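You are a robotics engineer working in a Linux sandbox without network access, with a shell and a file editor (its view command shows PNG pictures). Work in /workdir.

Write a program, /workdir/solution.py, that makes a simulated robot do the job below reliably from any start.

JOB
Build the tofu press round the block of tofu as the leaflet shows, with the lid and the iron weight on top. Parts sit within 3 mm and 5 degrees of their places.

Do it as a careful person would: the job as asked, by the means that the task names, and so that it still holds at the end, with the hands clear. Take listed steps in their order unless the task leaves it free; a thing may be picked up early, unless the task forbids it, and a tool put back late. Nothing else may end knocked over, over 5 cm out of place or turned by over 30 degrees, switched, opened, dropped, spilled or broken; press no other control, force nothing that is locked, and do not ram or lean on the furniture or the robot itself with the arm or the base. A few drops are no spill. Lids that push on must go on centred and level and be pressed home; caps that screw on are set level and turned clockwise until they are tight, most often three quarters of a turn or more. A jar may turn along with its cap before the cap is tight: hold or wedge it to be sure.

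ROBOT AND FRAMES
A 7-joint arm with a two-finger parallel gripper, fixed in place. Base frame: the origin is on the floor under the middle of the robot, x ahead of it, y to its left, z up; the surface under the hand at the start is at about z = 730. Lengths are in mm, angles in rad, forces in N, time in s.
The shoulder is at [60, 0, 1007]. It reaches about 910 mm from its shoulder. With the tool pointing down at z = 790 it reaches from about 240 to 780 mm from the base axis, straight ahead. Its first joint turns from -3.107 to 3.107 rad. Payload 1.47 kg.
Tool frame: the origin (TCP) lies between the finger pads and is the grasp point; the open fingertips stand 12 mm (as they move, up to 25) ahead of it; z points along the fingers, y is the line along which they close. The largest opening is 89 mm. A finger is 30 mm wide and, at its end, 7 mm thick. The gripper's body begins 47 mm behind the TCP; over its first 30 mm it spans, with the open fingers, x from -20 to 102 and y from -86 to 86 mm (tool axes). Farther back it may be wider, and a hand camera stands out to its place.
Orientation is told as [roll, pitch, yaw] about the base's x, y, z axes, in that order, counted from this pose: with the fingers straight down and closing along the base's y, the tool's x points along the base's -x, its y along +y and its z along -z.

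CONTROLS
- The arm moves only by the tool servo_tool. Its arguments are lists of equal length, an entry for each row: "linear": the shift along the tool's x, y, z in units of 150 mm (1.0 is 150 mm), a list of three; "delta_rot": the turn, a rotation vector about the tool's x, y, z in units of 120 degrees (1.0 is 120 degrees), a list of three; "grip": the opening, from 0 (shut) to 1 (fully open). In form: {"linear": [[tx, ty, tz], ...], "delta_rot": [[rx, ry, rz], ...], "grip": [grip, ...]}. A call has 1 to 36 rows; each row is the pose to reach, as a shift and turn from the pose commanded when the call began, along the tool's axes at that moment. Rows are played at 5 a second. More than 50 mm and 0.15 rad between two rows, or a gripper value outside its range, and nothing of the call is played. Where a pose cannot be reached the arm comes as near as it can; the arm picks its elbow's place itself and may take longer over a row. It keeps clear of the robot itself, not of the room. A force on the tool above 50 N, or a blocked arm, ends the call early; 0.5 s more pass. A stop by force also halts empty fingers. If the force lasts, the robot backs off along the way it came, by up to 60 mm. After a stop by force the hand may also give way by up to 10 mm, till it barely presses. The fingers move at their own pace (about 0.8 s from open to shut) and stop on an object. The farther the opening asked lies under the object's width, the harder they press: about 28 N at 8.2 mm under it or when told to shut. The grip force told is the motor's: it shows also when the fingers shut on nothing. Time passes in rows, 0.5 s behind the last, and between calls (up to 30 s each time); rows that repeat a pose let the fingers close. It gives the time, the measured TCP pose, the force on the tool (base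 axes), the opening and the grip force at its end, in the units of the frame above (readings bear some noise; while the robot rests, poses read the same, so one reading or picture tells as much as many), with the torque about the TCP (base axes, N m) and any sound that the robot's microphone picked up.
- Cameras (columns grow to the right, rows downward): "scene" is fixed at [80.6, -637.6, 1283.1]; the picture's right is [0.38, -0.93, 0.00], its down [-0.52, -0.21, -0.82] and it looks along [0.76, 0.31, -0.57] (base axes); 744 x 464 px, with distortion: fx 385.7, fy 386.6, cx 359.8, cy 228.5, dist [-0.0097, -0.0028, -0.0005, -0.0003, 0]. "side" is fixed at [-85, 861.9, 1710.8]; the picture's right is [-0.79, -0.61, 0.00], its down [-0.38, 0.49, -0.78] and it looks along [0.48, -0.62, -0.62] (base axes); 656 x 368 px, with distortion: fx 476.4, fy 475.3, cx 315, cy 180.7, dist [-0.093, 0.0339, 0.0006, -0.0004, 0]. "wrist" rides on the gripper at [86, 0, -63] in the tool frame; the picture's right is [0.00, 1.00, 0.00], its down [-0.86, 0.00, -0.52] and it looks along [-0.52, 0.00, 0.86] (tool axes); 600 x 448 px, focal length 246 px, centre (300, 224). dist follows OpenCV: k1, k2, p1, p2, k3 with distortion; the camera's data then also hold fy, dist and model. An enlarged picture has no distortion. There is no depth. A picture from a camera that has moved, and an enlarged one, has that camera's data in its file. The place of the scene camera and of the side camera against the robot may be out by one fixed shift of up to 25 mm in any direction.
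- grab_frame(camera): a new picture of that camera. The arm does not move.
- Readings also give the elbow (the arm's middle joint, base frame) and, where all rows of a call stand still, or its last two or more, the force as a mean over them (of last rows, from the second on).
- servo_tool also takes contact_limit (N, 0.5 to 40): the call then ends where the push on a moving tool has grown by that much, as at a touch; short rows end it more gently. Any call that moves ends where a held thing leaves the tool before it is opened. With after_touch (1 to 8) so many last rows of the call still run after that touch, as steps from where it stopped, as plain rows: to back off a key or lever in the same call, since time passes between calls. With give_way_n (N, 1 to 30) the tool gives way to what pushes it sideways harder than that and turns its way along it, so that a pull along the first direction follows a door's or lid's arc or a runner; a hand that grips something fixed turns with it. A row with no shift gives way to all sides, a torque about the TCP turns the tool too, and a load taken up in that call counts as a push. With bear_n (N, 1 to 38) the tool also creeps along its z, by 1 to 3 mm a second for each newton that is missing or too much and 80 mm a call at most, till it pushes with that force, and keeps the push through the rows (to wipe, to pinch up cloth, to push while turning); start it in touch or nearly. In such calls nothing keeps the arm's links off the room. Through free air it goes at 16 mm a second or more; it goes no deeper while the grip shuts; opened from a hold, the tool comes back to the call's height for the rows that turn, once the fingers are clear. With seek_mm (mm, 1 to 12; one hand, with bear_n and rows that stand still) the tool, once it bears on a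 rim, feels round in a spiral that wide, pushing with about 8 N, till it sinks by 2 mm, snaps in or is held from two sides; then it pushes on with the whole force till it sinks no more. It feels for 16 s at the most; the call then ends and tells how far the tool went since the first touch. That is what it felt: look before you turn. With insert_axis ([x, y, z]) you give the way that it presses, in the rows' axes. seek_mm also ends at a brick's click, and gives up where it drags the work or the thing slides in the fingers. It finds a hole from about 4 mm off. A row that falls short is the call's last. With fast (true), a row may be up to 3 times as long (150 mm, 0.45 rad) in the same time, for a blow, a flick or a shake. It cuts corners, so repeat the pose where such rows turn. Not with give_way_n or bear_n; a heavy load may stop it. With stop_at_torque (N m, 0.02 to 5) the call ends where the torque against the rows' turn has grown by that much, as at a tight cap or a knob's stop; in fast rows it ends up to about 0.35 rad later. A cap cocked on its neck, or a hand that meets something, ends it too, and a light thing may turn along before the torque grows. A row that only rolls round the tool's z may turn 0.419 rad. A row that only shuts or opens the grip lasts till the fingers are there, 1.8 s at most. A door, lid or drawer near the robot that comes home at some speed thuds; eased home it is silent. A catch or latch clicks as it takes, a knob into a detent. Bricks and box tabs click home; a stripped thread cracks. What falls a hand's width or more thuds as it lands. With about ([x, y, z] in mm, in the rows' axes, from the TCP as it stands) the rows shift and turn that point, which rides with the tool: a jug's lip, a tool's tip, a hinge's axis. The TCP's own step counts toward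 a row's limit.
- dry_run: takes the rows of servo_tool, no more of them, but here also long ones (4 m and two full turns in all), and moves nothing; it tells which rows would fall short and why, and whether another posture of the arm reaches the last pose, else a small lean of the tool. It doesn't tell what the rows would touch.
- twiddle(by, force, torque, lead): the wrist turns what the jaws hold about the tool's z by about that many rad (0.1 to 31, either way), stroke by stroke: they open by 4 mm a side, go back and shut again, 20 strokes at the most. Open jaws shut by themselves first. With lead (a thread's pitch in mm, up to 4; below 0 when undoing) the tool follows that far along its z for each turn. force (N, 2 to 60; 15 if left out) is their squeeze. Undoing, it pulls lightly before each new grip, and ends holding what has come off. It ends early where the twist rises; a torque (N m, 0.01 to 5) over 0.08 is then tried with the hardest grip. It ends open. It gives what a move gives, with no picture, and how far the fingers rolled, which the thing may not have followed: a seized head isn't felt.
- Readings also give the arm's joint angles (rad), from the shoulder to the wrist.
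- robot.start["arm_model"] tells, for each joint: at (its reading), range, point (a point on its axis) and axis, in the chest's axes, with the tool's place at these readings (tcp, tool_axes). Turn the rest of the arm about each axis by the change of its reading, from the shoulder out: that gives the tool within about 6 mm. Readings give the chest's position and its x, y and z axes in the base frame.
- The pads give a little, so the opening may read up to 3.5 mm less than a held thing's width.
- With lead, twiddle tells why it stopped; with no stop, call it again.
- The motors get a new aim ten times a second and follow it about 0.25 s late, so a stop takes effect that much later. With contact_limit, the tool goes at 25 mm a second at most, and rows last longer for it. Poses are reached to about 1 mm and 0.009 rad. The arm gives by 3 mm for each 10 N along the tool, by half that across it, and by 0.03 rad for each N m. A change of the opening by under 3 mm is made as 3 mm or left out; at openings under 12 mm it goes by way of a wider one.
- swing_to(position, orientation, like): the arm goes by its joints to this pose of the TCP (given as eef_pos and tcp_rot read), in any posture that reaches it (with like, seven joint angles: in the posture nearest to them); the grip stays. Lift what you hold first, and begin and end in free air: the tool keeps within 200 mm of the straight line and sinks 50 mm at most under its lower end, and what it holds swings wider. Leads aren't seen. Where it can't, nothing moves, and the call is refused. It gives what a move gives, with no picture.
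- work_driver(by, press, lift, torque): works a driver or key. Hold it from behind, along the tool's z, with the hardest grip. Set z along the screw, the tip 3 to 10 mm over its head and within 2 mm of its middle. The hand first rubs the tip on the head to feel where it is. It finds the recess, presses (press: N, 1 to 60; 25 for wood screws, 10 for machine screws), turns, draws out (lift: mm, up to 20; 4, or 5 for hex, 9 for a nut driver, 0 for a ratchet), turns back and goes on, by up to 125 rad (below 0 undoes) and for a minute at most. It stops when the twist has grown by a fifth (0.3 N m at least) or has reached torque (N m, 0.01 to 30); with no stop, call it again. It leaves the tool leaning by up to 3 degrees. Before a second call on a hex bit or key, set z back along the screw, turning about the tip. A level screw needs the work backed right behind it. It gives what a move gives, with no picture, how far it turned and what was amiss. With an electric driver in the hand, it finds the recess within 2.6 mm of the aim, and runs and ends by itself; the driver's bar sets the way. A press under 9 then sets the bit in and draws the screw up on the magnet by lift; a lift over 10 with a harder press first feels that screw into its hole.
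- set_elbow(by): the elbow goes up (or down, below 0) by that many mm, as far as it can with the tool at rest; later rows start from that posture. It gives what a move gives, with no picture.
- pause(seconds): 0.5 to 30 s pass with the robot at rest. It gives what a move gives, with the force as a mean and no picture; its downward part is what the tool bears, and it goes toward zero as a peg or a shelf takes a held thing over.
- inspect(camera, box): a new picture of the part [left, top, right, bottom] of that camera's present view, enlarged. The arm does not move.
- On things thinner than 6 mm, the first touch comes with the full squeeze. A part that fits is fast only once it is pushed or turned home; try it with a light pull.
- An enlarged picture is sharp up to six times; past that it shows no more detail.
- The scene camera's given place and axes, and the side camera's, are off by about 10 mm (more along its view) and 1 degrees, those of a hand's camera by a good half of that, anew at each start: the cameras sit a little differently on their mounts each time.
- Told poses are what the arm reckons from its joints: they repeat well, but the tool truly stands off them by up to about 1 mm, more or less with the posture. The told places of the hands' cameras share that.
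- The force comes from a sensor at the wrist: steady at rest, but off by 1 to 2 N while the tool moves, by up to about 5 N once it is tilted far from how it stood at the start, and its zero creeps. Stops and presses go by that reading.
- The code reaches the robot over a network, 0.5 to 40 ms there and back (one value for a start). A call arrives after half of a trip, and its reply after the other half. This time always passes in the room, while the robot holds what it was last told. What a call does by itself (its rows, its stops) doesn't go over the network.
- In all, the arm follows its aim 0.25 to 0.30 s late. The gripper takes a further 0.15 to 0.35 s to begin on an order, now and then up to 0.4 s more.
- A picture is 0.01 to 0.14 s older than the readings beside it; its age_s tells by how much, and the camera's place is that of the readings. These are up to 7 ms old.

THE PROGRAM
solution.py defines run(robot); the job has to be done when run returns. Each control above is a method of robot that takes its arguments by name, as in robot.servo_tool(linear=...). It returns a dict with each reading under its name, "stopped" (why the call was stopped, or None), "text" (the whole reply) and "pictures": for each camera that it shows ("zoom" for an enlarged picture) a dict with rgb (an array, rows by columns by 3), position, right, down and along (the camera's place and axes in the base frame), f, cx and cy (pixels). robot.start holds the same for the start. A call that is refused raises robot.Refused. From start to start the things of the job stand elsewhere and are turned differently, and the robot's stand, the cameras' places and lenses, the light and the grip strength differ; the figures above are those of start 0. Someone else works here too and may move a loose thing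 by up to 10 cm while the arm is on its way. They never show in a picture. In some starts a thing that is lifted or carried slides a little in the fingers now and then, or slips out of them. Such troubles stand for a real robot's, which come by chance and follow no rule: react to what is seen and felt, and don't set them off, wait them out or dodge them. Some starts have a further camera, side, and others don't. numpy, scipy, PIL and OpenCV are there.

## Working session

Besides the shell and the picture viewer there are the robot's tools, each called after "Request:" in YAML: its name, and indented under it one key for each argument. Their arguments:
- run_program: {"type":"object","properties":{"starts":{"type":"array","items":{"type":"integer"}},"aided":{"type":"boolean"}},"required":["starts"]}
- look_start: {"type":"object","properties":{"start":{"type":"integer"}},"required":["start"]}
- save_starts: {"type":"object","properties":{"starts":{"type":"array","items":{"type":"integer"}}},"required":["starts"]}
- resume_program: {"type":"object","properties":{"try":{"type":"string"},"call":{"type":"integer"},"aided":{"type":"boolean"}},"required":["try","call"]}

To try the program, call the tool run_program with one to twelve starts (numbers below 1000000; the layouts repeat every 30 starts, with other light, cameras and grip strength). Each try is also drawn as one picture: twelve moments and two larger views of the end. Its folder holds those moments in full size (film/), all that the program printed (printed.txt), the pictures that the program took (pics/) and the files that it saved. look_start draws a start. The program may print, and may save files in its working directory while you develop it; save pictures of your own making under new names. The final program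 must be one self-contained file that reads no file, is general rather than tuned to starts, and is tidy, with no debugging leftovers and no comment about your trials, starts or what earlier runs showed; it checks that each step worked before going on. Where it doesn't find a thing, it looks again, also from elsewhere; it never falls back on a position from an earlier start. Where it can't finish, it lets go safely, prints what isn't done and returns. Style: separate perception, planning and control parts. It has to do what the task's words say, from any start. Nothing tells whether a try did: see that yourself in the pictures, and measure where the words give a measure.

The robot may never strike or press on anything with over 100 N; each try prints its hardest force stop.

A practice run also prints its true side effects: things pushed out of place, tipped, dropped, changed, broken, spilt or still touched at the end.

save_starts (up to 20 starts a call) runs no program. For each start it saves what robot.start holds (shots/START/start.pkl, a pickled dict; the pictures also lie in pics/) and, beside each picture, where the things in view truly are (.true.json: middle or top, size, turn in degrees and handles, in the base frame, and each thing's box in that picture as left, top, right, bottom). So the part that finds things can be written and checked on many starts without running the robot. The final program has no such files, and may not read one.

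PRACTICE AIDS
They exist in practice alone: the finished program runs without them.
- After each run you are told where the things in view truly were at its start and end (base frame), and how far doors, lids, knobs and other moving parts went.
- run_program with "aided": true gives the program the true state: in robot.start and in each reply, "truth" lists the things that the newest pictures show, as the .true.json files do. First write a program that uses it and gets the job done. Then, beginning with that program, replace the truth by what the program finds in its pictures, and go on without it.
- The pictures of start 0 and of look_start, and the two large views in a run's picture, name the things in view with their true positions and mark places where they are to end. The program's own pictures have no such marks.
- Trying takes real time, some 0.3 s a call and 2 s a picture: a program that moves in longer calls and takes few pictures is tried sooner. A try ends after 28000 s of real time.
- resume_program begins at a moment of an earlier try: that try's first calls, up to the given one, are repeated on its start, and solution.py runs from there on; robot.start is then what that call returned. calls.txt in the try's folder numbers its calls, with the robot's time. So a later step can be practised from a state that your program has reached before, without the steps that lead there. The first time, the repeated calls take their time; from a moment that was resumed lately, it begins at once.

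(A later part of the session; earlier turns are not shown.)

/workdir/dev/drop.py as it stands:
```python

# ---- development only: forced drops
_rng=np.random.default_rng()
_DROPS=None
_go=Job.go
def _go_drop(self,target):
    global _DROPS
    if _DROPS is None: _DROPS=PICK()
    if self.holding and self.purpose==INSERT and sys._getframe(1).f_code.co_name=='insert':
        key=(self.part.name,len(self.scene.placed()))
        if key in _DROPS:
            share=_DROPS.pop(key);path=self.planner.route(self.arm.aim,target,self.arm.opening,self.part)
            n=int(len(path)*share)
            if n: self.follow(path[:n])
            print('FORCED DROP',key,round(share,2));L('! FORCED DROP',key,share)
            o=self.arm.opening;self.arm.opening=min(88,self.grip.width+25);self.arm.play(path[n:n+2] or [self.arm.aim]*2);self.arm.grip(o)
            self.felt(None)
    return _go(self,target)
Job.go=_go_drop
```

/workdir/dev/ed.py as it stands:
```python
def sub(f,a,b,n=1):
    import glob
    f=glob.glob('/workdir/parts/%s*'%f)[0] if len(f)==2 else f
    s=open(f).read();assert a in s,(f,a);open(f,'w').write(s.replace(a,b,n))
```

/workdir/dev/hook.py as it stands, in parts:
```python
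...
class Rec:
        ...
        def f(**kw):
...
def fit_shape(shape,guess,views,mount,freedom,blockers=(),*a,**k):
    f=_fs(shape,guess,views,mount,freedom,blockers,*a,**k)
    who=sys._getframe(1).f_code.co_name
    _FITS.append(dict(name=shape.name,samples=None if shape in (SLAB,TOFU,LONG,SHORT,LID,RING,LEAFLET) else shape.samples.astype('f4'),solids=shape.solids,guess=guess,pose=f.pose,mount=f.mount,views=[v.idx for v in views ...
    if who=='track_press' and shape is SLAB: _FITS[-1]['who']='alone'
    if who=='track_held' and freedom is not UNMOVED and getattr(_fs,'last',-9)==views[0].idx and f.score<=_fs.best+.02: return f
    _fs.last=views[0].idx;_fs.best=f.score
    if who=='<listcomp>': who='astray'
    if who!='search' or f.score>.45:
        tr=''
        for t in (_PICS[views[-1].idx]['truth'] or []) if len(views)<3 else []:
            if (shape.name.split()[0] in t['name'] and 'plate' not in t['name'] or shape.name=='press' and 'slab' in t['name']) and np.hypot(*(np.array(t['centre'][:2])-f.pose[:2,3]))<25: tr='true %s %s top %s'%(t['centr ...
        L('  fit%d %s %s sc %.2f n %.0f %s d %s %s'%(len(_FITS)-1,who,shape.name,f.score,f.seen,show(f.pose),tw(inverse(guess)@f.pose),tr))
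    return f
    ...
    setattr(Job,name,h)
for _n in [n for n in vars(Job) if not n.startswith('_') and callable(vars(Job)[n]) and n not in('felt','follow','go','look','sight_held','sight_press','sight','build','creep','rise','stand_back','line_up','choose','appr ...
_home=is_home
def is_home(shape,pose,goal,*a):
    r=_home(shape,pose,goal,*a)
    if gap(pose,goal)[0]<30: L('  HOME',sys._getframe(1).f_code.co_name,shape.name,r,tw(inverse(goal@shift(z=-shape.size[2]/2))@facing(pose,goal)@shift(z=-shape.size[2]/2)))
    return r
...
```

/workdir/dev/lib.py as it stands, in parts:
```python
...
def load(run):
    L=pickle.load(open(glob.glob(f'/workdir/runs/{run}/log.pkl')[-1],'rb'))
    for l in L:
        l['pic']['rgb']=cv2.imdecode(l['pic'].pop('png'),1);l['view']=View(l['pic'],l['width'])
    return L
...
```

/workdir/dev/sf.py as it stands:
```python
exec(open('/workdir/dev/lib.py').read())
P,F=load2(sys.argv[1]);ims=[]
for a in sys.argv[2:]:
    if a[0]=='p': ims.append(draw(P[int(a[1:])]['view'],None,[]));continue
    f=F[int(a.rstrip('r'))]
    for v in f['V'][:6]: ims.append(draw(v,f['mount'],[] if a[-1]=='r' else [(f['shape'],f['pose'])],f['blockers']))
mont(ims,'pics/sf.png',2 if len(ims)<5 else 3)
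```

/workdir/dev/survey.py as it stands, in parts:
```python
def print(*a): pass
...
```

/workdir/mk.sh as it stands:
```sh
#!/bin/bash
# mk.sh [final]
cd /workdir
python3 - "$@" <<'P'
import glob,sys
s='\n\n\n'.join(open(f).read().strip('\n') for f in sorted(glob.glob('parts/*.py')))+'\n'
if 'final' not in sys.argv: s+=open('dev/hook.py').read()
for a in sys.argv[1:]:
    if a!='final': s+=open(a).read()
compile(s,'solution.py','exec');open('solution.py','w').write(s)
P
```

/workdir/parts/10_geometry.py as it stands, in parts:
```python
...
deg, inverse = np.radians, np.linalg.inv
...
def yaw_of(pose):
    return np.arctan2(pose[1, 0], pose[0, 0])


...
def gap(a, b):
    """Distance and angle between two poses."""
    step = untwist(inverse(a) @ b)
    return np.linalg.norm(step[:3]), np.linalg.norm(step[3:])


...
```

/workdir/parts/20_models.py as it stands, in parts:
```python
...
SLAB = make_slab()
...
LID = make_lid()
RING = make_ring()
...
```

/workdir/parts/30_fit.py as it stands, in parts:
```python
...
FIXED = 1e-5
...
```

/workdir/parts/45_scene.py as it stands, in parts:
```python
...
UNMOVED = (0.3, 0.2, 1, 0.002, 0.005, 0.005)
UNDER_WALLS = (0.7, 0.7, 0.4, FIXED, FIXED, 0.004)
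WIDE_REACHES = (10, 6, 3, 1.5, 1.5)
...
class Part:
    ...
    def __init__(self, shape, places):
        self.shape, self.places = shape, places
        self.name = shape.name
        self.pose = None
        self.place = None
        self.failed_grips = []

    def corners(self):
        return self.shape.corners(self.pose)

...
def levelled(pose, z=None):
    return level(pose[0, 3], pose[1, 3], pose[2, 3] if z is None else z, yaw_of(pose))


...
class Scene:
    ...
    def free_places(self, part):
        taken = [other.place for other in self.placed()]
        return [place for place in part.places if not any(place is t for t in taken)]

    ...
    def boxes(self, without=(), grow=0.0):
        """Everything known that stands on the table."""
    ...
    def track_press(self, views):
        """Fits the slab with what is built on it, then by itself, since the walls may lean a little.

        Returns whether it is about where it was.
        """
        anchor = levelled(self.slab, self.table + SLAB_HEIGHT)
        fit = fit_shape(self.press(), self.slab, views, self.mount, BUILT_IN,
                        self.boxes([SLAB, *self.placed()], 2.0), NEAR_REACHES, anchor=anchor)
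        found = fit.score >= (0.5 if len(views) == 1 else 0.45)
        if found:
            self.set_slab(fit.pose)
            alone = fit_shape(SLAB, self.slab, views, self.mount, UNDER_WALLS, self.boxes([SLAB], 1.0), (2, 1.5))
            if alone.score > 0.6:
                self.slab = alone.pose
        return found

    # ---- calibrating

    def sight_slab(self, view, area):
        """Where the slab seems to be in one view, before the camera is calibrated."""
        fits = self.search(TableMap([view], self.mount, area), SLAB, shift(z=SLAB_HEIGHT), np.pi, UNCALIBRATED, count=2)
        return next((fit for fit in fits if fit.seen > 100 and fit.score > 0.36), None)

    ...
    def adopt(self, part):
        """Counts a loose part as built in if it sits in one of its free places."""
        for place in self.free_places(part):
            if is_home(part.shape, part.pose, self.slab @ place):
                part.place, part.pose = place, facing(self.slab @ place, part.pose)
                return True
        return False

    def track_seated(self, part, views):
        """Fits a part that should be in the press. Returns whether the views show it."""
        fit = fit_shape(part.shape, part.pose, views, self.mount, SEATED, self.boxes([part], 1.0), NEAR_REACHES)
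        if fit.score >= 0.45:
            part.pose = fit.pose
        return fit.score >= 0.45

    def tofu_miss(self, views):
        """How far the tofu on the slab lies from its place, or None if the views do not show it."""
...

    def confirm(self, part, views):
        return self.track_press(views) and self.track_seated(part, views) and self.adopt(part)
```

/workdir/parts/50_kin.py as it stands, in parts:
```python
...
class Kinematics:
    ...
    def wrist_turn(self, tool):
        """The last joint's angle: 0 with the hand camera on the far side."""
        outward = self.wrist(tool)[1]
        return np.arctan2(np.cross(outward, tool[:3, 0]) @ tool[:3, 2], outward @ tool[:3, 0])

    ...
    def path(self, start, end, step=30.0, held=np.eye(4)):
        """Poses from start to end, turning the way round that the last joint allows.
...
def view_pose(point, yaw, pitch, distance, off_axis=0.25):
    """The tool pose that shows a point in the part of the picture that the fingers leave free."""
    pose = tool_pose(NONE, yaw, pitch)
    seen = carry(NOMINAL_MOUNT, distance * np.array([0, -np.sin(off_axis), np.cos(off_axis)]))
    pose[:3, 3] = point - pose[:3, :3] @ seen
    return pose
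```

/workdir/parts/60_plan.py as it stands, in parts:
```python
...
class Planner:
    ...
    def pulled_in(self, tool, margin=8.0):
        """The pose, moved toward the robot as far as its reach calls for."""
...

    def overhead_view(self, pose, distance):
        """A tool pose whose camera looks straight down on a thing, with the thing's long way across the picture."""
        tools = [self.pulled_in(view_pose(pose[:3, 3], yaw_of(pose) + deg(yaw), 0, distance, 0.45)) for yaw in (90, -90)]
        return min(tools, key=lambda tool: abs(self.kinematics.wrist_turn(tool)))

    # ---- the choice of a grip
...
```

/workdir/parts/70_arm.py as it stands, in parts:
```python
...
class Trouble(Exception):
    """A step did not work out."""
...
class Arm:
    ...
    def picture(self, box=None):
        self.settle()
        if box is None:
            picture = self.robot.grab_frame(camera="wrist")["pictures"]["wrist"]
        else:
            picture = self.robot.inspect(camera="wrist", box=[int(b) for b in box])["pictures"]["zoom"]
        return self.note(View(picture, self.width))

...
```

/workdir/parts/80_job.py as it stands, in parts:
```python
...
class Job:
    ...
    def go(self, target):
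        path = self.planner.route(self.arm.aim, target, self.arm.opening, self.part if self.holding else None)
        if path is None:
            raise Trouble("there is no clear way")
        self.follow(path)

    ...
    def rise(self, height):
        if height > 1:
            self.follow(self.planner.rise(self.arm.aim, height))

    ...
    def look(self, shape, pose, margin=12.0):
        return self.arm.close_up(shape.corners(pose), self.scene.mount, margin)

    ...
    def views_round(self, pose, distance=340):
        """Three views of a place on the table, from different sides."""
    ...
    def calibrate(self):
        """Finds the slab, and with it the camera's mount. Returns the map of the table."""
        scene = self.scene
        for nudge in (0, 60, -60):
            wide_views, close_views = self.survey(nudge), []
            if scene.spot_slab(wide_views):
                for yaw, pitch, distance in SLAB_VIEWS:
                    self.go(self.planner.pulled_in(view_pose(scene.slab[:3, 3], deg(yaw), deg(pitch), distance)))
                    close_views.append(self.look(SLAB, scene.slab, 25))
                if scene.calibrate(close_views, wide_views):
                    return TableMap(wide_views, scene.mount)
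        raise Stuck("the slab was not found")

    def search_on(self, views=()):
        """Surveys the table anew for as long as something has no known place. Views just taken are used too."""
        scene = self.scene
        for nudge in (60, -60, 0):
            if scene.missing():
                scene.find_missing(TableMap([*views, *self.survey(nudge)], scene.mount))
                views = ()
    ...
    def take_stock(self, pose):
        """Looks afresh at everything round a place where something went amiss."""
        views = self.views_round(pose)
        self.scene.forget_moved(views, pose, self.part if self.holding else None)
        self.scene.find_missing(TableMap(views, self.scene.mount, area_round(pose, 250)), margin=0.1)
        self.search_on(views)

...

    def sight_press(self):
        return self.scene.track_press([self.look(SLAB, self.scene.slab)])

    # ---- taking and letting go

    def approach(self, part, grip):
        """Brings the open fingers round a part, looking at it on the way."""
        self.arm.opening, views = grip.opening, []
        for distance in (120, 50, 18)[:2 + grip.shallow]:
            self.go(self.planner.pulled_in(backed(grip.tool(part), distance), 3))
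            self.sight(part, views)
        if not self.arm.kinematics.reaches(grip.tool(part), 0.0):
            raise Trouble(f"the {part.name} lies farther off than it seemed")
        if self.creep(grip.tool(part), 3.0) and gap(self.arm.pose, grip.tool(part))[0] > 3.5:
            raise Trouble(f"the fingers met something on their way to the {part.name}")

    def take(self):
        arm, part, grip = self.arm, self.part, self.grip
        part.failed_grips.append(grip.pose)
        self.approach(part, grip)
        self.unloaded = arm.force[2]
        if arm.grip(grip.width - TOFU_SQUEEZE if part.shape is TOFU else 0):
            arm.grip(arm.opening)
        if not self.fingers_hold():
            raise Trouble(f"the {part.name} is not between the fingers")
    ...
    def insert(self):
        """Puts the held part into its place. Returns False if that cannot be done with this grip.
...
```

```bash
cd /workdir && cat > dev/t28.py <<'E'
import pickle,numpy as np
np.set_printoptions(precision=1,suppress=True,linewidth=200,floatmode='fixed',sign=' ')
R=pickle.load(open('/workdir/dev/bias.pkl','rb'))
for run in sorted({r[0] for r in R}):
    o=[]
    for n in ('tofu','lid','ring weight'):
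        q=[r for r in R if r[0]==run and r[1]==n]
        if q: o.append('%s p%2.0f part %s slab %s rel %s'%(n[:2],q[-1][8],np.mean([r[3] for r in q],0),np.mean([r[4] for r in q],0),np.mean([r[3]-r[4] for r in q],0)[:2]) if n=='lid' else '%s slab %s rel %s'%(n[:2],np.mean([r[4] for r in q],0),np.mean([r[3]-r[4] for r in q],0)[:2]))
    print('%-11s'%run,' | '.join(o))
E
python3 dev/t28.py; PYTHONPATH=$PYTHONPATH:/workdir python3 dev/sf.py 039_start40 448 449 446 462; sed -n 60,175p parts/20_models.py
```

```text
038_start0  to slab [-0.2 -0.5 -0.7] rel [ 0.4  0.4] | li p 0 part [-0.5 -0.5 -1.4] slab [-1.0 -0.5 -0.2] rel [ 0.5  0.0] | ri slab [-1.1 -0.1 -0.6] rel [ 0.5 -0.4]
038_start19 to slab [-0.5  0.7 -0.3] rel [-0.3 -0.4] | li p10 part [-0.1  0.4 -1.2] slab [ 0.2  0.7  0.1] rel [-0.4 -0.2] | ri slab [ 0.2  0.7 -0.0] rel [-0.7 -0.3]
038_start9  to slab [-0.4  0.2 -1.0] rel [-0.2 -0.0] | li p 0 part [-1.0  0.9 -1.9] slab [-0.5  0.8 -0.6] rel [-0.6  0.1] | ri slab [-0.4  0.9 -1.1] rel [-0.3  0.4]
039_start30 to slab [-0.1 -0.8 -0.5] rel [-0.1  0.2] | li p 0 part [ 0.3 -0.3 -1.2] slab [-0.5 -0.9 -0.1] rel [ 0.8  0.6] | ri slab [-0.8 -0.6 -0.2] rel [ 0.6 -0.3]
039_start35 to slab [-0.0  0.2 -0.3] rel [ 0.5  0.0] | li p 1 part [-0.4  0.2 -1.3] slab [-0.6 -0.1  0.0] rel [ 0.2  0.3] | ri slab [-0.6 -0.2 -0.3] rel [-0.5  0.3]
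039_start36 to slab [ 0.3  1.5 -2.3] rel [ 0.1 -0.4] | li p 1 part [ 0.9  0.4 -3.3] slab [ 0.8  0.6 -1.4] rel [ 0.1 -0.2] | ri slab [ 1.1  0.2 -1.8] rel [-0.6  0.2]
039_start38 to slab [-0.8 -1.1 -0.8] rel [-0.5 -0.3] | li p 0 part [-1.8  0.2 -1.8] slab [-1.3 -1.0 -2.2] rel [-0.5  1.1] | ri slab [-1.5 -1.2 -2.5] rel [-0.3  1.3]
039_start4  to slab [-0.1  0.0 -0.9] rel [ 0.1 -0.1] | li p 0 part [-0.3  0.4 -1.8] slab [-0.2  0.3 -0.4] rel [-0.1  0.1] | ri slab [ 0.1  0.4 -0.9] rel [ 0.0 -0.0]
039_start40 to slab [-0.7 -0.0 -1.3] rel [-0.0  0.4] | li p 0 part [-0.4 -0.2 -2.8] slab [ 1.5 -0.9 -1.2] rel [-2.0  0.7] | ri slab [ 1.4 -0.9 -1.4] rel [-2.4  0.8]
039_start41 to slab [-1.1 -0.4 -0.8] rel [-0.0 -0.1] | li p 0 part [ 0.1 -1.2 -1.9] slab [ 0.1 -1.1 -0.3] rel [ 0.0 -0.1] | ri slab [ 0.2 -0.9 -0.5] rel [-0.5 -0.0]
039_start48 to slab [-0.4 -1.1 -0.4] rel [ 0.3 -0.2] | li p 0 part [-0.8 -1.2 -1.3] slab [-0.7 -0.8 -0.3] rel [-0.1 -0.4] | ri slab [ 0.5 -0.2 -0.5] rel [-0.1  0.1]
        self.solids.append((shift(*(low + high) / 2), (high - low) / 2))

    def block(self, radius, crease=0.0, foot=1.0):
        """The twelve edges and the solid of the part's bounding box."""
        half, middle = self.size / 2, -Z * self.size[2] / 2
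        axes = np.eye(3)
        for i, j, k in ((0, 1, 2), (1, 0, 2), (2, 0, 1)):
            for sj, sk in itertools.product((-1, 1), repeat=2):
                centre = middle + axes[j] * sj * (half[j] - radius) + axes[k] * sk * (half[k] - radius)
                run = axes[i] * (half[i] - radius - 1)
                at_foot = k == 2 and sk < 0
                self.line(centre - run, centre + run, axes[j] * sj, axes[k] * sk, radius,
                          outline=foot if at_foot else 1.0, crease=crease)
        self.solid(middle - half, middle + half)
        return self

    def boxes(self, pose, grow=0.0):
        return [(pose @ place, half + grow) for place, half in self.solids]

    def corners(self, pose):
        signs = np.array(list(itertools.product((-1, 1), repeat=3)))
        return np.vstack([carry(place, signs * half) for place, half in self.boxes(pose)])

    def lying(self, roll=0.0, height=0.0):
        """The pose of the part rolled about its long way, its middle over the origin and its lowest corner at a height."""
        pose = turn(X, roll) @ shift(z=self.size[2] / 2)
        return raised(pose, height - self.corners(pose)[:, 2].min())


def make_slab():
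    slab = Shape("slab", 210, 140, SLAB_HEIGHT).block(radius=2.0, foot=0.3)
    slab.samples[:, 16] *= 0.3
    for s in (-1, 1):
        for inner in (-1, 1):
            slab.mark((-50, s * 26 + 0.9 * inner, 0), (50, s * 26 + 0.9 * inner, 0), -Y * inner)
            slab.mark((s * 53 + 0.9 * inner, -23, 0), (s * 53 + 0.9 * inner, 23, 0), -X * inner, spacing=2.5)
            wall = s * GROOVE_Y + inner * 4.8
            slab.mark((-83, wall, -1.2), (83, wall, -1.2), Y * inner, 0.5)
        for y in (-GROOVE_Y, GROOVE_Y):
            slab.mark((s * 85.3, y - 3.5, -1.2), (s * 85.3, y + 3.5, -1.2), X * s, 0.5, spacing=2.0)
    return slab


def make_board(name, length, height, slot_x, slots_up):
    board = Shape(name, length, THICKNESS, height, tone=1)
    board.slot_x, board.slots_up = slot_x, slots_up
    end, face, bevel = length / 2, THICKNESS / 2, 2.0
    near, far = slot_x - SLOT_WIDTH / 2, slot_x + SLOT_WIDTH / 2
    out, mouth, back = (Z, 0.0, -height) if slots_up else (-Z, -height, 0.0)
    floor, throat = mouth - SLOT_DEPTH * out[2], mouth - bevel * out[2]

    def across(x, z, first, second, crease):
        board.line((x, 1 - face, z), (x, face - 1, z), first, second, crease=crease, spacing=1.0)

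    for s in (-1, 1):
        y = s * face
        for a, b in ((-end, -far - bevel), (bevel - near, near - bevel), (far + bevel, end)):
            board.line((a + 1, y, mouth), (b - 1, y, mouth), out, Y * s, crease=0.6 * slots_up)
        for e in (-1, 1):
            board.line((e * (near + 1), y, floor), (e * (far - 1), y, floor), out, Y * s, crease=0.3)
        board.line((1 - end, y, back), (end - 1, y, back), -out, Y * s, crease=0.6 * (not slots_up))
        across(s * end, 0, Z, X * s, 0.6)
        across(s * end, -height, -Z, X * s, 0.0)
        for e in (-1, 1):
            board.line((e * end, y, -1), (e * end, y, 1 - height), X * e, Y * s, crease=0.3)
        for x, side in ((s * near, s), (s * far, -s)):
            slope = unit(X * side + out)
            across(x - side * bevel, mouth, out, slope, 0.4)
            across(x, throat, slope, X * side, 0.6)
            for e in (-1, 1):
                board.line((x, e * face, throat), (x, e * face, floor + 2 * out[2]), X * side, Y * e, crease=0.3)
    for a, b in ((-end, -far), (-near, near), (far, end)):
        board.solid((a, -face, min(throat, back)), (b, face, max(throat, back)))
        board.solid((a + bevel * (a > -end), -face, -height), (b - bevel * (b < end), face, 0))
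    board.solid((-end, -face, min(floor, back)), (end, face, max(floor, back)))
    return board


def make_tofu(width=56.0):
    return Shape("tofu", 110, width, TOFU_HEIGHT, tone=1).block(radius=3.0, foot=0.7)


def make_lid():
    lid = Shape("lid", 113, 61, LID_THICKNESS, tone=1).block(radius=1.5, crease=0.0, foot=0.5)
    lid.tone = 0
    lid.barrel(PEG_RADIUS, 3, PEG_HEIGHT - 4, 0.5)
    lid.rim(PEG_RADIUS, PEG_HEIGHT - 2.5, Z, outline=0.5, crease=0.3, spacing=2.0)
    lid.rim(PEG_RADIUS - 2.5, PEG_HEIGHT, Z, outline=0.5, crease=0.3, spacing=2.0)
    lid.solid((-PEG_RADIUS + 1, -PEG_RADIUS + 1, 0), (PEG_RADIUS - 1, PEG_RADIUS - 1, PEG_HEIGHT - 2.5))
    return lid


def make_ring():
    ring = Shape("ring weight", 2 * RING_RADIUS, 2 * RING_RADIUS, RING_HEIGHT, tone=-1)
    ring.rim(RING_RADIUS, -1.0, Z, crease=0.3)
    ring.rim(RING_RADIUS, 1.0 - RING_HEIGHT, -Z, outline=0.4)
    ring.barrel(RING_RADIUS, 2 - RING_HEIGHT, -2, 0.6)
    ring.rim(12.0, 0.0, Z, outward=-1, bright=1, outline=0.3, crease=0.3)
    ring.solid((-20, -20, -RING_HEIGHT), (20, 20, 0))
    return ring


def make_leaflet():
    """A sheet that leans back; its origin is the middle of its lower edge."""
    leaflet = Shape("leaflet", 420, 193, 0, tone=1)
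    leaflet.line((-208, 0, 2), (208, 0, 2), Z, Z, bright=Y, crease=1.0, spacing=8.0)
    for s in (-1, 1):
        foot = np.array([s * 210, 0, 2])
        leaflet.line(foot, foot + 200 * LEAFLET_UP, Z, Z, bright=-X * s, crease=1.0, spacing=8.0)
    return leaflet


def joined(name, size, members):
    """One shape out of several (shape, pose) pairs."""
    whole = Shape(name, *size)
    for shape, pose in members:
```

View /workdir/pics/sf.png

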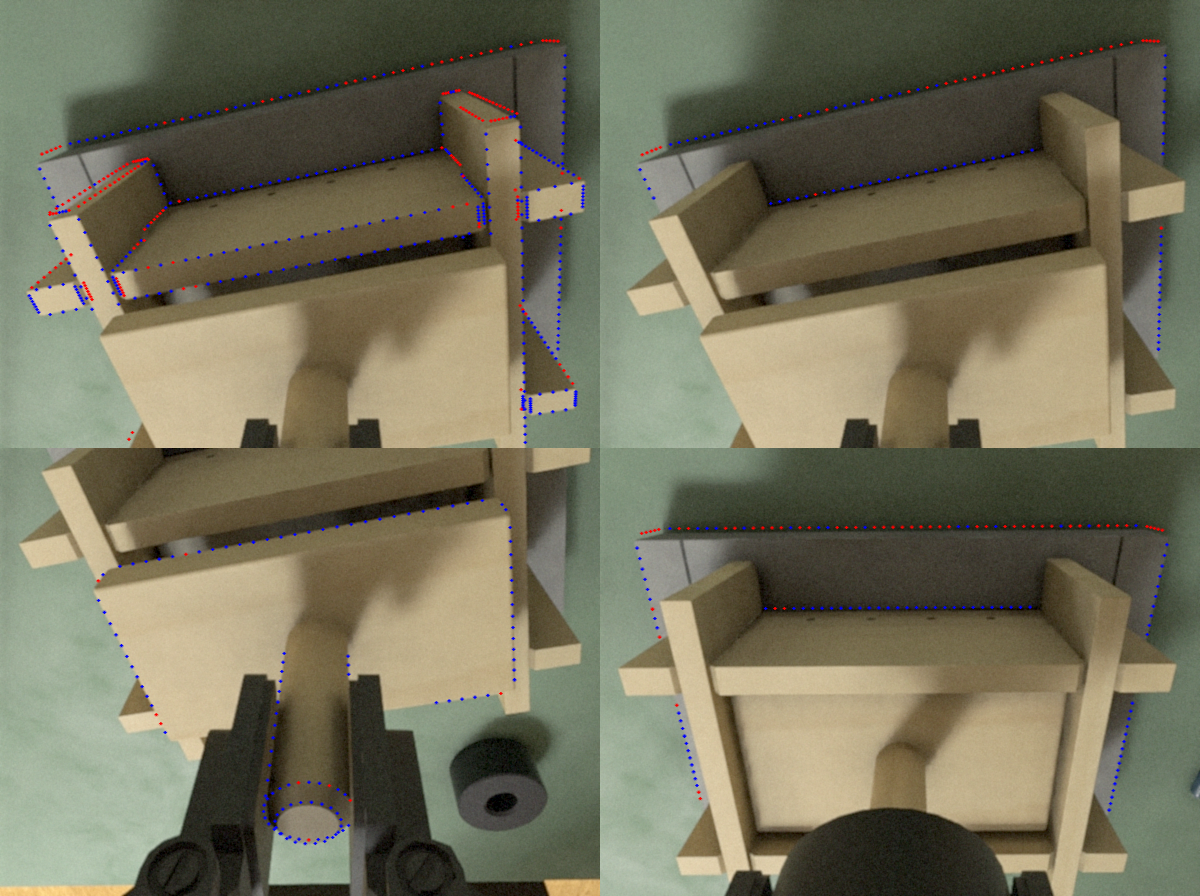

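```bash
cd /workdir && cat parts/50_kin.py; grep -n "def view_pose" -A12 parts/10_geometry.py;  grep -n "def tool_pose" -A8 parts/10_geometry.py
```

```text
# =============================================================================
# Planning: reach, paths and view points
# =============================================================================

MAX_WRIST_TURN = 2.7


class Kinematics:
    """What the arm can reach with its elbow up, from the arm model of the start."""

    def __init__(self, start):
        model = start["arm_model"]
        points, axes = np.array(model["point"]), np.array(model["axis"])
        self.shoulder = points[1] + start["chest position"]
        self.upper = np.linalg.norm(points[3] - points[1])
        self.fore = np.linalg.norm(points[5] - points[3])
        to_tcp = np.array(model["tcp"]) - points[5]
        self.hand = to_tcp @ axes[6]
        self.offset = np.linalg.norm(to_tcp - self.hand * axes[6])

    def wrist(self, tool):
        """The wrist's centre from the shoulder, and the outward direction across the tool."""
        flange = tool[:3, 3] - self.hand * tool[:3, 2] - self.shoulder
        outward = unit(flange - (flange @ tool[:3, 2]) * tool[:3, 2])
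        return flange - self.offset * outward, outward

    def spare_reach(self, tool):
        stretch = np.linalg.norm(self.wrist(tool)[0])
        return min(self.upper + self.fore - stretch, stretch - 200.0)

    def wrist_turn(self, tool):
        """The last joint's angle: 0 with the hand camera on the far side."""
        outward = self.wrist(tool)[1]
        return np.arctan2(np.cross(outward, tool[:3, 0]) @ tool[:3, 2], outward @ tool[:3, 0])

    def reaches(self, tool, margin=4.0):
        return self.spare_reach(tool) >= margin and abs(self.wrist_turn(tool)) <= MAX_WRIST_TURN

    def posture(self, tool):
        """Rough joint angles of the plain, elbow-up posture."""
        centre = self.wrist(tool)[0]
        return [float(np.arctan2(centre[1], centre[0])), 0.0, 0.0, 1.8, 0.0, 1.4, float(self.wrist_turn(tool))]

    def path(self, start, end, step=30.0, held=np.eye(4)):
        """Poses from start to end, turning the way round that the last joint allows.

        The frame `held`, fixed to the tool, goes straight and only turns about
        the vertical, apart from the difference between its two tilts.
        """
        a, b = start @ held, end @ held
        relative = Rotation.from_matrix(b[:3, :3] @ a[:3, :3].T)
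        quaternion = relative.as_quat()
        yaw = wrap(2 * np.arctan2(quaternion[2], quaternion[3]))
        lean = rotvec(rotation(-Z * yaw) @ relative.as_matrix())
        azimuth = wrap(np.arctan2(end[1, 3], end[0, 3]) - np.arctan2(start[1, 3], start[0, 3]))
        wanted = azimuth - (self.wrist_turn(end) - self.wrist_turn(start))
        if abs(wanted - yaw) > np.pi + 0.5:
            yaw += 2 * np.pi * np.sign(wanted - yaw)
        angle = np.hypot(yaw, np.linalg.norm(lean))
        travel = np.linalg.norm(b[:3, 3] - a[:3, 3]) + angle * np.linalg.norm(held[:3, 3])
        count = int(max(travel / step, angle / 0.11)) + 3
        shares = np.cumsum(np.minimum(np.minimum(np.arange(count), np.arange(count)[::-1]) + 1.0, 2.0))
        back = inverse(held)
        return [rigid(rotation(Z * yaw * s) @ rotation(lean * s) @ a[:3, :3], a[:3, 3] + s * (b - a)[:3, 3]) @ back
                for s in shares / shares[-1]]


def tool_pose(place, yaw, pitch=0.0):
    """Fingers down, turned by yaw; a positive pitch swings the camera's view toward straight down."""
    return rigid(rotation(Z * yaw) @ TOOL_DOWN @ rotation(Y * pitch), place)


def view_pose(point, yaw, pitch, distance, off_axis=0.25):
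    """The tool pose that shows a point in the part of the picture that the fingers leave free."""
    pose = tool_pose(NONE, yaw, pitch)
    seen = carry(NOMINAL_MOUNT, distance * np.array([0, -np.sin(off_axis), np.cos(off_axis)]))
    pose[:3, 3] = point - pose[:3, :3] @ seen
    return pose
```

```bash
cd /workdir && cat dev/mkseat.py dev/nudge_test.py; cut -c1-300 dev/seat_state.py; grep SNAP runs/039_start38/log.txt runs/039_start40/log.txt | tr '\n' ' '
```

```text
"""mkseat.py RUN CALL : writes dev/seat_state.py with the scene as it was at that call"""
exec(open('/workdir/dev/lib.py').read())
P,F=load2(sys.argv[1]);n=int(sys.argv[2])
F=[f for f in F if P[f['views'][-1]]['n']<=n]
last=lambda who,name=None:[f for f in F if f['who']==who and name in(None,f['name'])][-1]
p=last('track_press');t=last('track')
lit=lambda a:'np.array(%r)'%np.asarray(a).tolist()
o=open('dev/model.py').read()+'\nS_MOUNT=%s\nS_SLAB=%s\nS_TABLE=%r\n'%(lit(p['mount']),lit(p['pose']),float(last('calibrate')['pose'][2,3]-26))
open('dev/seat_state.py','w').write(o)

def resumed_job(robot):
    start=dict(robot.pause(seconds=.5));start['pictures']=robot.grab_frame(camera='wrist')['pictures'];start['arm_model']=MODEL;start['chest position']=[0,0,1007.1]
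    rec=Rec(robot);rec.start=start;job=Job(rec);sc=job.scene
    sc.mount,sc.slab,sc.table=S_MOUNT,S_SLAB,S_TABLE
    for i,p in enumerate(sc.parts): p.pose=level(600+50*i,500,800,0)
    sc.tofu.place=sc.tofu.places[0];sc.tofu.pose=sc.slab@sc.tofu.place
    return job
def run(robot):
  try:
    job=resumed_job(robot);sc=job.scene;arm=job.arm
    for b,pl in ((sc.boards[0],0),(sc.boards[1],1)): b.place=b.places[pl];b.pose=sc.slab@b.place
    b=sc.boards[2];b.place=min(b.places,key=lambda p:np.hypot(*((sc.slab@p)[:2,3]-(569,46))));b.pose=sc.slab@b.place
    job.part=sc.tofu
    def measure():
        yaw=yaw_of(sc.slab)+np.pi/2
        tool=min((tool_pose(NONE,yaw+s) for s in (0,np.pi)),key=lambda t:abs(arm.kinematics.wrist_turn(shift(*sc.slab[:3,3])@t)))
        tool[:3,3]=sc.slab[:3,3]+Z*135-tool[:3,0]*70
        arm.opening=0;job.go(tool)
        v=job.look(SLAB,sc.slab);sc.track_press([v])
        g=fit_shape(TOFU,sc.slab@shift(z=48),[v],sc.mount,(3,3,.7,.005,.005,.04),sc.boxes([sc.tofu],1.0),(6,3,1.5,1.5))
        d=untwist(inverse(sc.slab@shift(z=48))@g.pose)
        return d,g.score,[t['centre'] for t in _PICS[-1]['truth'] if 'firm' in t['name']],tool
    d,s,t,tool=measure();print(d.round(2),round(s,2),t)
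    for force,mv in ((3.5,(-6,0)),(3.5,(6,0)),(4,(-6,0)),(4,(0,4.5)),(4,(0,-4.5)),(4,(8,0)),(4,(-4.5,0)),(4,(-4.5,0)),(4,(0,0))):
        top=rigid(tool[:3,:3],sc.slab[:3,3]+Z*(48+fingertip(0)+5))
        job.go(raised(top,45));job.creep(top,3.0)
        arm.lower(arm.aim,12,2.0);z=arm.pose[2,3];f0=arm.force.copy()
        v=sc.slab[:3,:3]@np.r_[mv,0]
        rows=[shift(*v*s)@arm.aim for s in np.r_[np.zeros(5),np.linspace(0,1,10),1,1]]
        st=arm.play(rows,bear_n=force,insert_axis=(-arm.aim[2,:3]).tolist());arm.aim=arm.pose;f=arm.force.copy();z2=arm.pose[2,3]
        job.rise(50)
        d2,s,t,tool=measure();print(force,mv,'moved',(d2-d).round(2)[[0,1,5]],round(s,2),t,'F',f0.round(1),f.round(1),'z %.1f %.1f'%(z,z2),st);d=d2
  except Exception: print(traceback.format_exc()[-900:])
  finally: open('log.txt','w').write('\n'.join(_LOG))
MODEL={"at": [-0.66567, -0.31433, 0.09093, 2.04064, 0.02827, 1.41441, 2.55743], "range": [[-3.05433, 3.05433], [-2.02458, 2.05949], [-3.05433, 3.05433], [-0.05236, 3.15905], [-3.05433, 3.05433], [-1.65806, 3.10669], [-3.05433, 3.05433]], "point": [[60.0, 0.0, 0.0], [60.0, 0.0, 0.0], [-11.3, 56.0, 27

S_MOUNT=np.array([[0.0068080831417362195, -0.8628754444097307, -0.5053707722441454, 77.4716931526683], [0.9999763833515659, 0.005399821199800008, 0.0042514315392218355, -1.112503572665951], [-0.0009395440690604151, -0.5053877811796783, 0.8628918286153969, -49.872096093944656], [0.0, 0.0, 0.0, 1.0]])
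S_SLAB=np.array([[-0.8904435590555497, -0.45509338128009874, -0.000531461695029879, 513.7865251411987], [0.45509254800863386, -0.8904433323115487, 0.001201952128053298, 74.02968966466469], [-0.001020236980811251, 0.0008284062737581491, 0.9999991364294011, 754.1518278398464], [0.0, 0.0, 0.0, 1.0]])
S_TABLE=729.5516456940643
runs/039_start38/log.txt:SNAP 36 runs/039_start38/log.txt:SNAP 72 runs/039_start38/log.txt:SNAP 110 runs/039_start38/log.txt:SNAP 147 runs/039_start38/log.txt:SNAP 193 runs/039_start38/log.txt:SNAP 231 runs/039_start38/log.txt:SNAP 273 runs/039_start40/log.txt:SNAP 36 runs/039_start40/log.txt:SNAP 68 runs/039_start40/log.txt:SNAP 109 runs/039_start40/log.txt:SNAP 133 runs/039_start40/log.txt:SNAP 162 runs/039_start40/log.txt:SNAP 192 runs/039_start40/log.txt:SNAP 220 runs/039_start40/log.txt:SNAP 256 runs/039_start40/log.txt:SNAP 292 runs/039_start40/log.txt:SNAP 328 runs/039_start40/log.txt:SNAP 384 
```

```bash
cd /workdir && cat > dev/mkres.py <<'E'
"""mkres.py RUN SNAP : writes dev/res_state.py with the scene as it was at that call, and resumed_job()"""
import pickle,sys
S=dict(pickle.load(open(f'/workdir/runs/{sys.argv[1]}/snaps.pkl','rb')))[int(sys.argv[2])]
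open('/workdir/dev/res_state.py','w').write('\nSTATE=%r\n'%S+'''
def resumed_job(robot):
    S=STATE;A=lambda a:None if a is None else np.array(a)
    start=dict(robot.pause(seconds=.5));start['pictures']=robot.grab_frame(camera='wrist')['pictures'];start['arm_model']=S['model'];start['chest position']=S['chest']
    rec=Rec(robot);rec.start=start;rec.width=start['width'];job=Job(rec);sc=job.scene
    sc.mount,sc.slab,sc.table,sc.rack,sc.leaflet,sc.grey=A(S['mount']),A(S['slab']),S['table'],A(S['rack']),A(S['leaflet']),A(S['grey'])
    sc.spots=[(r,A(p)) for r,p in S['spots']]
    for p,(pose,k) in zip(sc.parts,S['parts']): p.pose=A(pose);p.place=None if k is None else p.places[k]
    job.surveyed=True;job.arm.opening=S['opening']
    return job
def dump():
    open('log.txt','w').write('\\n'.join(_LOG));pickle.dump(dict(pics=_PICS,fits=_FITS),open('log.pkl','wb'))
''')
E
cat > dev/over_test.py <<'E'
def run(robot):
  try:
    job=resumed_job(robot);sc=job.scene;arm=job.arm;job.part=sc.tofu
    import copy
    base=(sc.slab.copy(),[p.pose.copy() for p in sc.parts])
    job.rise(40)
    for pitch,dist in ((0,160),(15,200),(15,250),(25,250),(15,300)):
      for yaw in (90,-90):
        sc.slab=base[0].copy()
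        for p,q in zip(sc.parts,base[1]): p.pose=q.copy()
        want=view_pose(sc.tofu.pose[:3,3],yaw_of(sc.slab)+deg(yaw),deg(pitch),dist,deg(31.1-pitch))
        tool=job.planner.pulled_in(want)
        w=arm.kinematics.wrist_turn(tool)
        if abs(w)>2.7: print('skip',pitch,dist,yaw,round(w,2));continue
        job.go(tool);v=job.look(SLAB,sc.slab);sc.track_press([v]);f=_FITS[-1];g=_FITS[-2]
        a=fit_shape(SLAB,levelled(g['pose']),[v],sc.mount,(2,2,1,.002,.002,.01),sc.boxes([SLAB],1.0),(3,2,1.5))
        m=sc.tofu_miss([v]);t=sc.tofu.pose
        print(pitch,dist,yaw,'w%.1f pull %.0f'%(w,gap(want,tool)[0]),'press',g['pose'][:3,3].round(1),'alone',f['pose'][:3,3].round(1),'%.2f'%f['score'],'free',a.pose[:3,3].round(1),'%.2f n%.0f'%(a.score,a.seen),'tofu-free',(t-a.pose)[:2,3].round(2))
  except Exception: print(traceback.format_exc()[-900:])
  finally: dump()
E
python3 dev/mkres.py 039_start38 231 && ./mk.sh dev/res_state.py dev/over_test.py
```

```text
(no output)
```

Request:
resume_program:
  try: "039_start38"
  call: 231
  aided: true

```text
start 38: the program ran to its end; ended at 447 s after 43 calls; force stops 0; side effects: none; picture: runs/040_start38/film.png
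truly, at the start (base frame, mm): grooved stone slab middle [671.0, 121.0, 743.0], turned -168.0 degrees; firm tofu block middle [549.0, -258.0, 758.0], turned -11.0 degrees; long mould board middle [573.0, 320.0, 777.0], turned -89.0 degrees; short mould board middle [469.0, 318.0, 773.0], turned -89.0 degrees; long mould board middle [625.0, 320.0, 777.0], turned -89.0 degrees; short mould board middle [521.0, 319.0, 773.0], turned -89.0 degrees; pressing lid middle [475.0, 142.0, 765.0], turned 34.0 degrees; iron ring weight middle [687.0, -292.0, 745.0], turned 56.0 degrees
truly, at the end (base frame, mm): grooved stone slab middle [671.0, 121.0, 743.0], turned -168.0 degrees; firm tofu block middle [672.0, 121.0, 780.0], turned 12.0 degrees; long mould board middle [665.0, 156.0, 787.0], turned -168.0 degrees; short mould board middle [611.0, 108.0, 791.0], turned 102.0 degrees; long mould board middle [680.0, 85.0, 787.0], turned -168.0 degrees; short mould board middle [734.0, 134.0, 791.0], turned -78.0 degrees; pressing lid middle [475.0, 142.0, 765.0], turned 34.0 degrees; iron ring weight middle [687.0, -292.0, 745.0], turned 56.0 degrees; leaflet middle [934.0, 24.0, 863.0], turned -92.0 degrees; blue tofu plate middle [555.0, -140.0, 734.0], turned -90.0 degrees; board holder middle [547.0, 319.0, 740.0], turned -89.0 degrees
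0 160 90 w1.7 pull 0 press [671.5 124.4 753.8] alone [671.4 123.7 753.7] 0.93 free [671.3 123.5 753.7] 0.94 n16 tofu-free [-0.21 -0.92]
0 160 -90 w-1.7 pull 0 press [671.1 122.9 754.8] alone [670.8 121.6 755. ] 0.90 free [670.6 121.4 755. ] 0.94 n17 tofu-free [ 0.66 -0.2 ]
15 200 90 w1.7 pull 0 press [670.6 123.6 754.4] alone [670.5 122.4 754.9] 0.94 free [670.2 122.2 755.2] 0.96 n34 tofu-free [ 0.6  -0.01]
15 200 -90 w-1.7 pull 0 press [671.4 122.9 754.4] alone [671.  122.1 755.1] 0.88 free [670.9 121.9 755.7] 0.95 n35 tofu-free [ 0.31 -0.49]
15 250 90 w1.7 pull 0 press [670.7 123.5 754. ] alone [670.5 122.3 754.7] 0.91 free [670.3 122.2 755.2] 0.96 n38 tofu-free [ 0.58 -0.03]
15 250 -90 w-1.7 pull 0 press [671.  123.4 754.4] alone [670.7 122.6 755. ] 0.89 free [670.5 122.4 755.7] 0.96 n38 tofu-free [ 0.31 -0.44]
25 250 90 w1.7 pull 0 press [670.5 123.3 753.9] alone [670.4 122.  754.5] 0.92 free [670.1 121.9 755. ] 0.95 n38 tofu-free [0.59 0.01]
25 250 -90 w-1.7 pull 0 press [671.1 123.5 754.2] alone [670.8 122.7 754.8] 0.88 free [670.6 122.6 755.5] 0.95 n38 tofu-free [ 0.32 -0.43]
15 300 90 w1.7 pull 0 press [670.7 123.1 753.7] alone [670.5 121.9 754.4] 0.89 free [670.2 121.7 755.1] 0.96 n40 tofu-free [0.57 0.03]
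15 300 -90 w-1.7 pull 0 press [671.3 123.3 754.1] alone [671.  122.5 754.8] 0.88 free [670.9 122.3 755.5] 0.94 n42 tofu-free [ 0.33 -0.43]
```

```bash
cd /workdir && python3 - <<'E'
import sys;sys.path.insert(0,'dev')
from ed import sub
sub('45','UNDER_WALLS = (0.7, 0.7, 0.4, FIXED, FIXED, 0.004)','UNDER_WALLS = (2, 2, 1, 0.002, 0.002, 0.01)')
sub('45','''        """Fits the slab with what is built on it, then by itself, since the walls may lean a little.

        Returns whether it is about where it was.
        """
''','''        """Fits the slab with what is built on it. Returns whether it is about where it was."""
''')
sub('45','''            alone = fit_shape(SLAB, self.slab, views, self.mount, UNDER_WALLS, self.boxes([SLAB], 1.0), (2, 1.5))
            if alone.score > 0.6:
                self.slab = alone.pose
        return found
''','''        return found

    def track_slab(self, views):
        """Fits the slab by itself, in views that show it on both sides of the walls, since these may lean."""
        fit = fit_shape(SLAB, levelled(self.slab), views, self.mount, UNDER_WALLS, self.boxes([SLAB], 1.0), (3, 2, 1.5))
        if fit.score > 0.65 and fit.seen > 22:
            self.slab = fit.pose
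''')
sub('45','''        self.failed_grips = []

''','''        self.failed_grips = []
        self.misfits = 0

''')
sub('45','''        """Counts a loose part as built in if it sits in one of its free places."""
        for place in self.free_places(part):
            if is_home(part.shape, part.pose, self.slab @ place):''','''        """Counts a loose part as built in if it sits in one of its free places; with less margin after misfits."""
        for place in self.free_places(part):
            if is_home(part.shape, part.pose, self.slab @ place, np.clip(0.85 + 0.15 * part.misfits, 1.0, 1.3)):''')
sub('45','''    def confirm(self, part, views):
        return self.track_press(views) and self.track_seated(part, views) and self.adopt(part)''','''    def confirm(self, part, views):
        return self.track_seated(part, views) and self.adopt(part)''')
sub('60','''    def overhead_view(self, pose, distance):
        """A tool pose whose camera looks straight down on a thing, with the thing's long way across the picture."""
        tools = [self.pulled_in(view_pose(pose[:3, 3], yaw_of(pose) + deg(yaw), 0, distance, 0.45)) for yaw in (90, -90)]
        return min(tools, key=lambda tool: abs(self.kinematics.wrist_turn(tool)))
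''','''    def overhead_view(self):
        """A tool pose whose camera stands straight over the slab, with the slab's long way across the picture."""
        slab = self.scene.slab
        tools = [view_pose(slab[:3, 3], yaw_of(slab) + deg(yaw), deg(15), 270, deg(16)) for yaw in (90, -90)]
        return self.pulled_in(min(tools, key=lambda tool: abs(self.kinematics.wrist_turn(tool))))
''')
sub('80','''    def sight_press(self):
        return self.scene.track_press([self.look(SLAB, self.scene.slab)])
''','''    def sight_press(self):
        """Fits the press afresh from where the hand is. Returns the views that show it, if there are any."""
        views = [self.look(SLAB, self.scene.slab)]
        return views if self.scene.track_press(views) else []

    def sight_press_from_above(self):
        """From straight above, an error in height does not pass for one sideways."""
        scene = self.scene
        for _ in range(2):
            self.rise(scene.table + 150 - self.arm.pose[2, 3])
            self.go(self.planner.overhead_view())
            views = self.sight_press()
            if views:
                scene.track_slab(views)
                return views
            self.take_stock(scene.slab)
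        return self.sight_press_from_round()

    def sight_press_from_round(self):
        views = self.views_round(self.scene.slab, 270)
        self.scene.track_press(views)
        self.scene.track_slab(views)
        return views
''')
sub('80','''        scene = self.scene
        views = [self.look(SLAB, scene.slab)]
        if not scene.confirm(part, views) and not scene.confirm(part, views + self.views_round(scene.slab, 260)):
            raise Trouble(f"the {part.name} does not sit in its place")

    def sight_tofu(self):
        """Looks straight down into the press; if in doubt, from other sides too. Returns the tofu's miss."""
        scene = self.scene
        self.rise(scene.table + 150 - self.arm.pose[2, 3])
        self.go(self.planner.overhead_view(scene.tofu.pose, 160))
        views = [self.look(SLAB, scene.slab)]
        if not scene.track_press(views):
            self.take_stock(scene.slab)
            views = self.views_round(scene.slab, 260)
        miss = scene.tofu_miss(views)
        return scene.tofu_miss(views + self.views_round(scene.slab, 260)) if miss is None else miss
''','''        scene = self.scene
        views = self.sight_press_from_above() if part.shape in (LID, RING) else self.sight_press()
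        if not scene.confirm(part, views) and not scene.confirm(part, views + self.sight_press_from_round()):
            part.misfits += 1
            raise Trouble(f"the {part.name} does not sit in its place")

    def sight_tofu(self):
        """Looks straight down into the press; if in doubt, from other sides too. Returns the tofu's miss."""
        views = self.sight_press_from_above()
        miss = self.scene.tofu_miss(views)
        return self.scene.tofu_miss(views + self.sight_press_from_round()) if miss is None else miss
''')
sub('80','''        scene = self.scene
        views = self.views_round(scene.slab, 280)
        scene.track_press(views)
        for part in''','''        scene, views = self.scene, self.sight_press_from_round()
        for part in''')
sub('dev/hook.py',"    if who=='track_press' and shape is SLAB: _FITS[-1]['who']='alone'\n","    if who=='track_slab': _FITS[-1]['who']='alone'\n")
sub('dev/hook.py',"'sight_tofu',","'sight_tofu','sight_press_from_above','sight_press_from_round',")
E
grep -n "sight_press" parts/80_job.py
```

```text
155:    def sight_press(self):
160:    def sight_press_from_above(self):
166:            views = self.sight_press()
171:        return self.sight_press_from_round()
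173:    def sight_press_from_round(self):
247:            if not (self.sight_held() and self.sight_press()):
269:        return self.sight_held() and self.sight_press() and is_home(part.shape, part.pose, self.planner.goal(*choice))
282:            if not self.sight_press():
296:        views = self.sight_press_from_above() if part.shape in (LID, RING) else self.sight_press()
297:        if not scene.confirm(part, views) and not scene.confirm(part, views + self.sight_press_from_round()):
303:        views = self.sight_press_from_above()
305:        return self.scene.tofu_miss(views + self.sight_press_from_round()) if miss is None else miss
338:        scene, views = self.scene, self.sight_press_from_round()
```

```bash
cd /workdir && cat > dev/pick2.py <<'E'
def PICK():
    ks=[('tofu',0),('lid',5),('ring weight',6)]
    ks.pop(_rng.integers(3))
    return {k:_rng.uniform(0.15,0.95) for k in ks}
E
./mk.sh dev/drop.py dev/pick2.py
```

```text
(no output)
```

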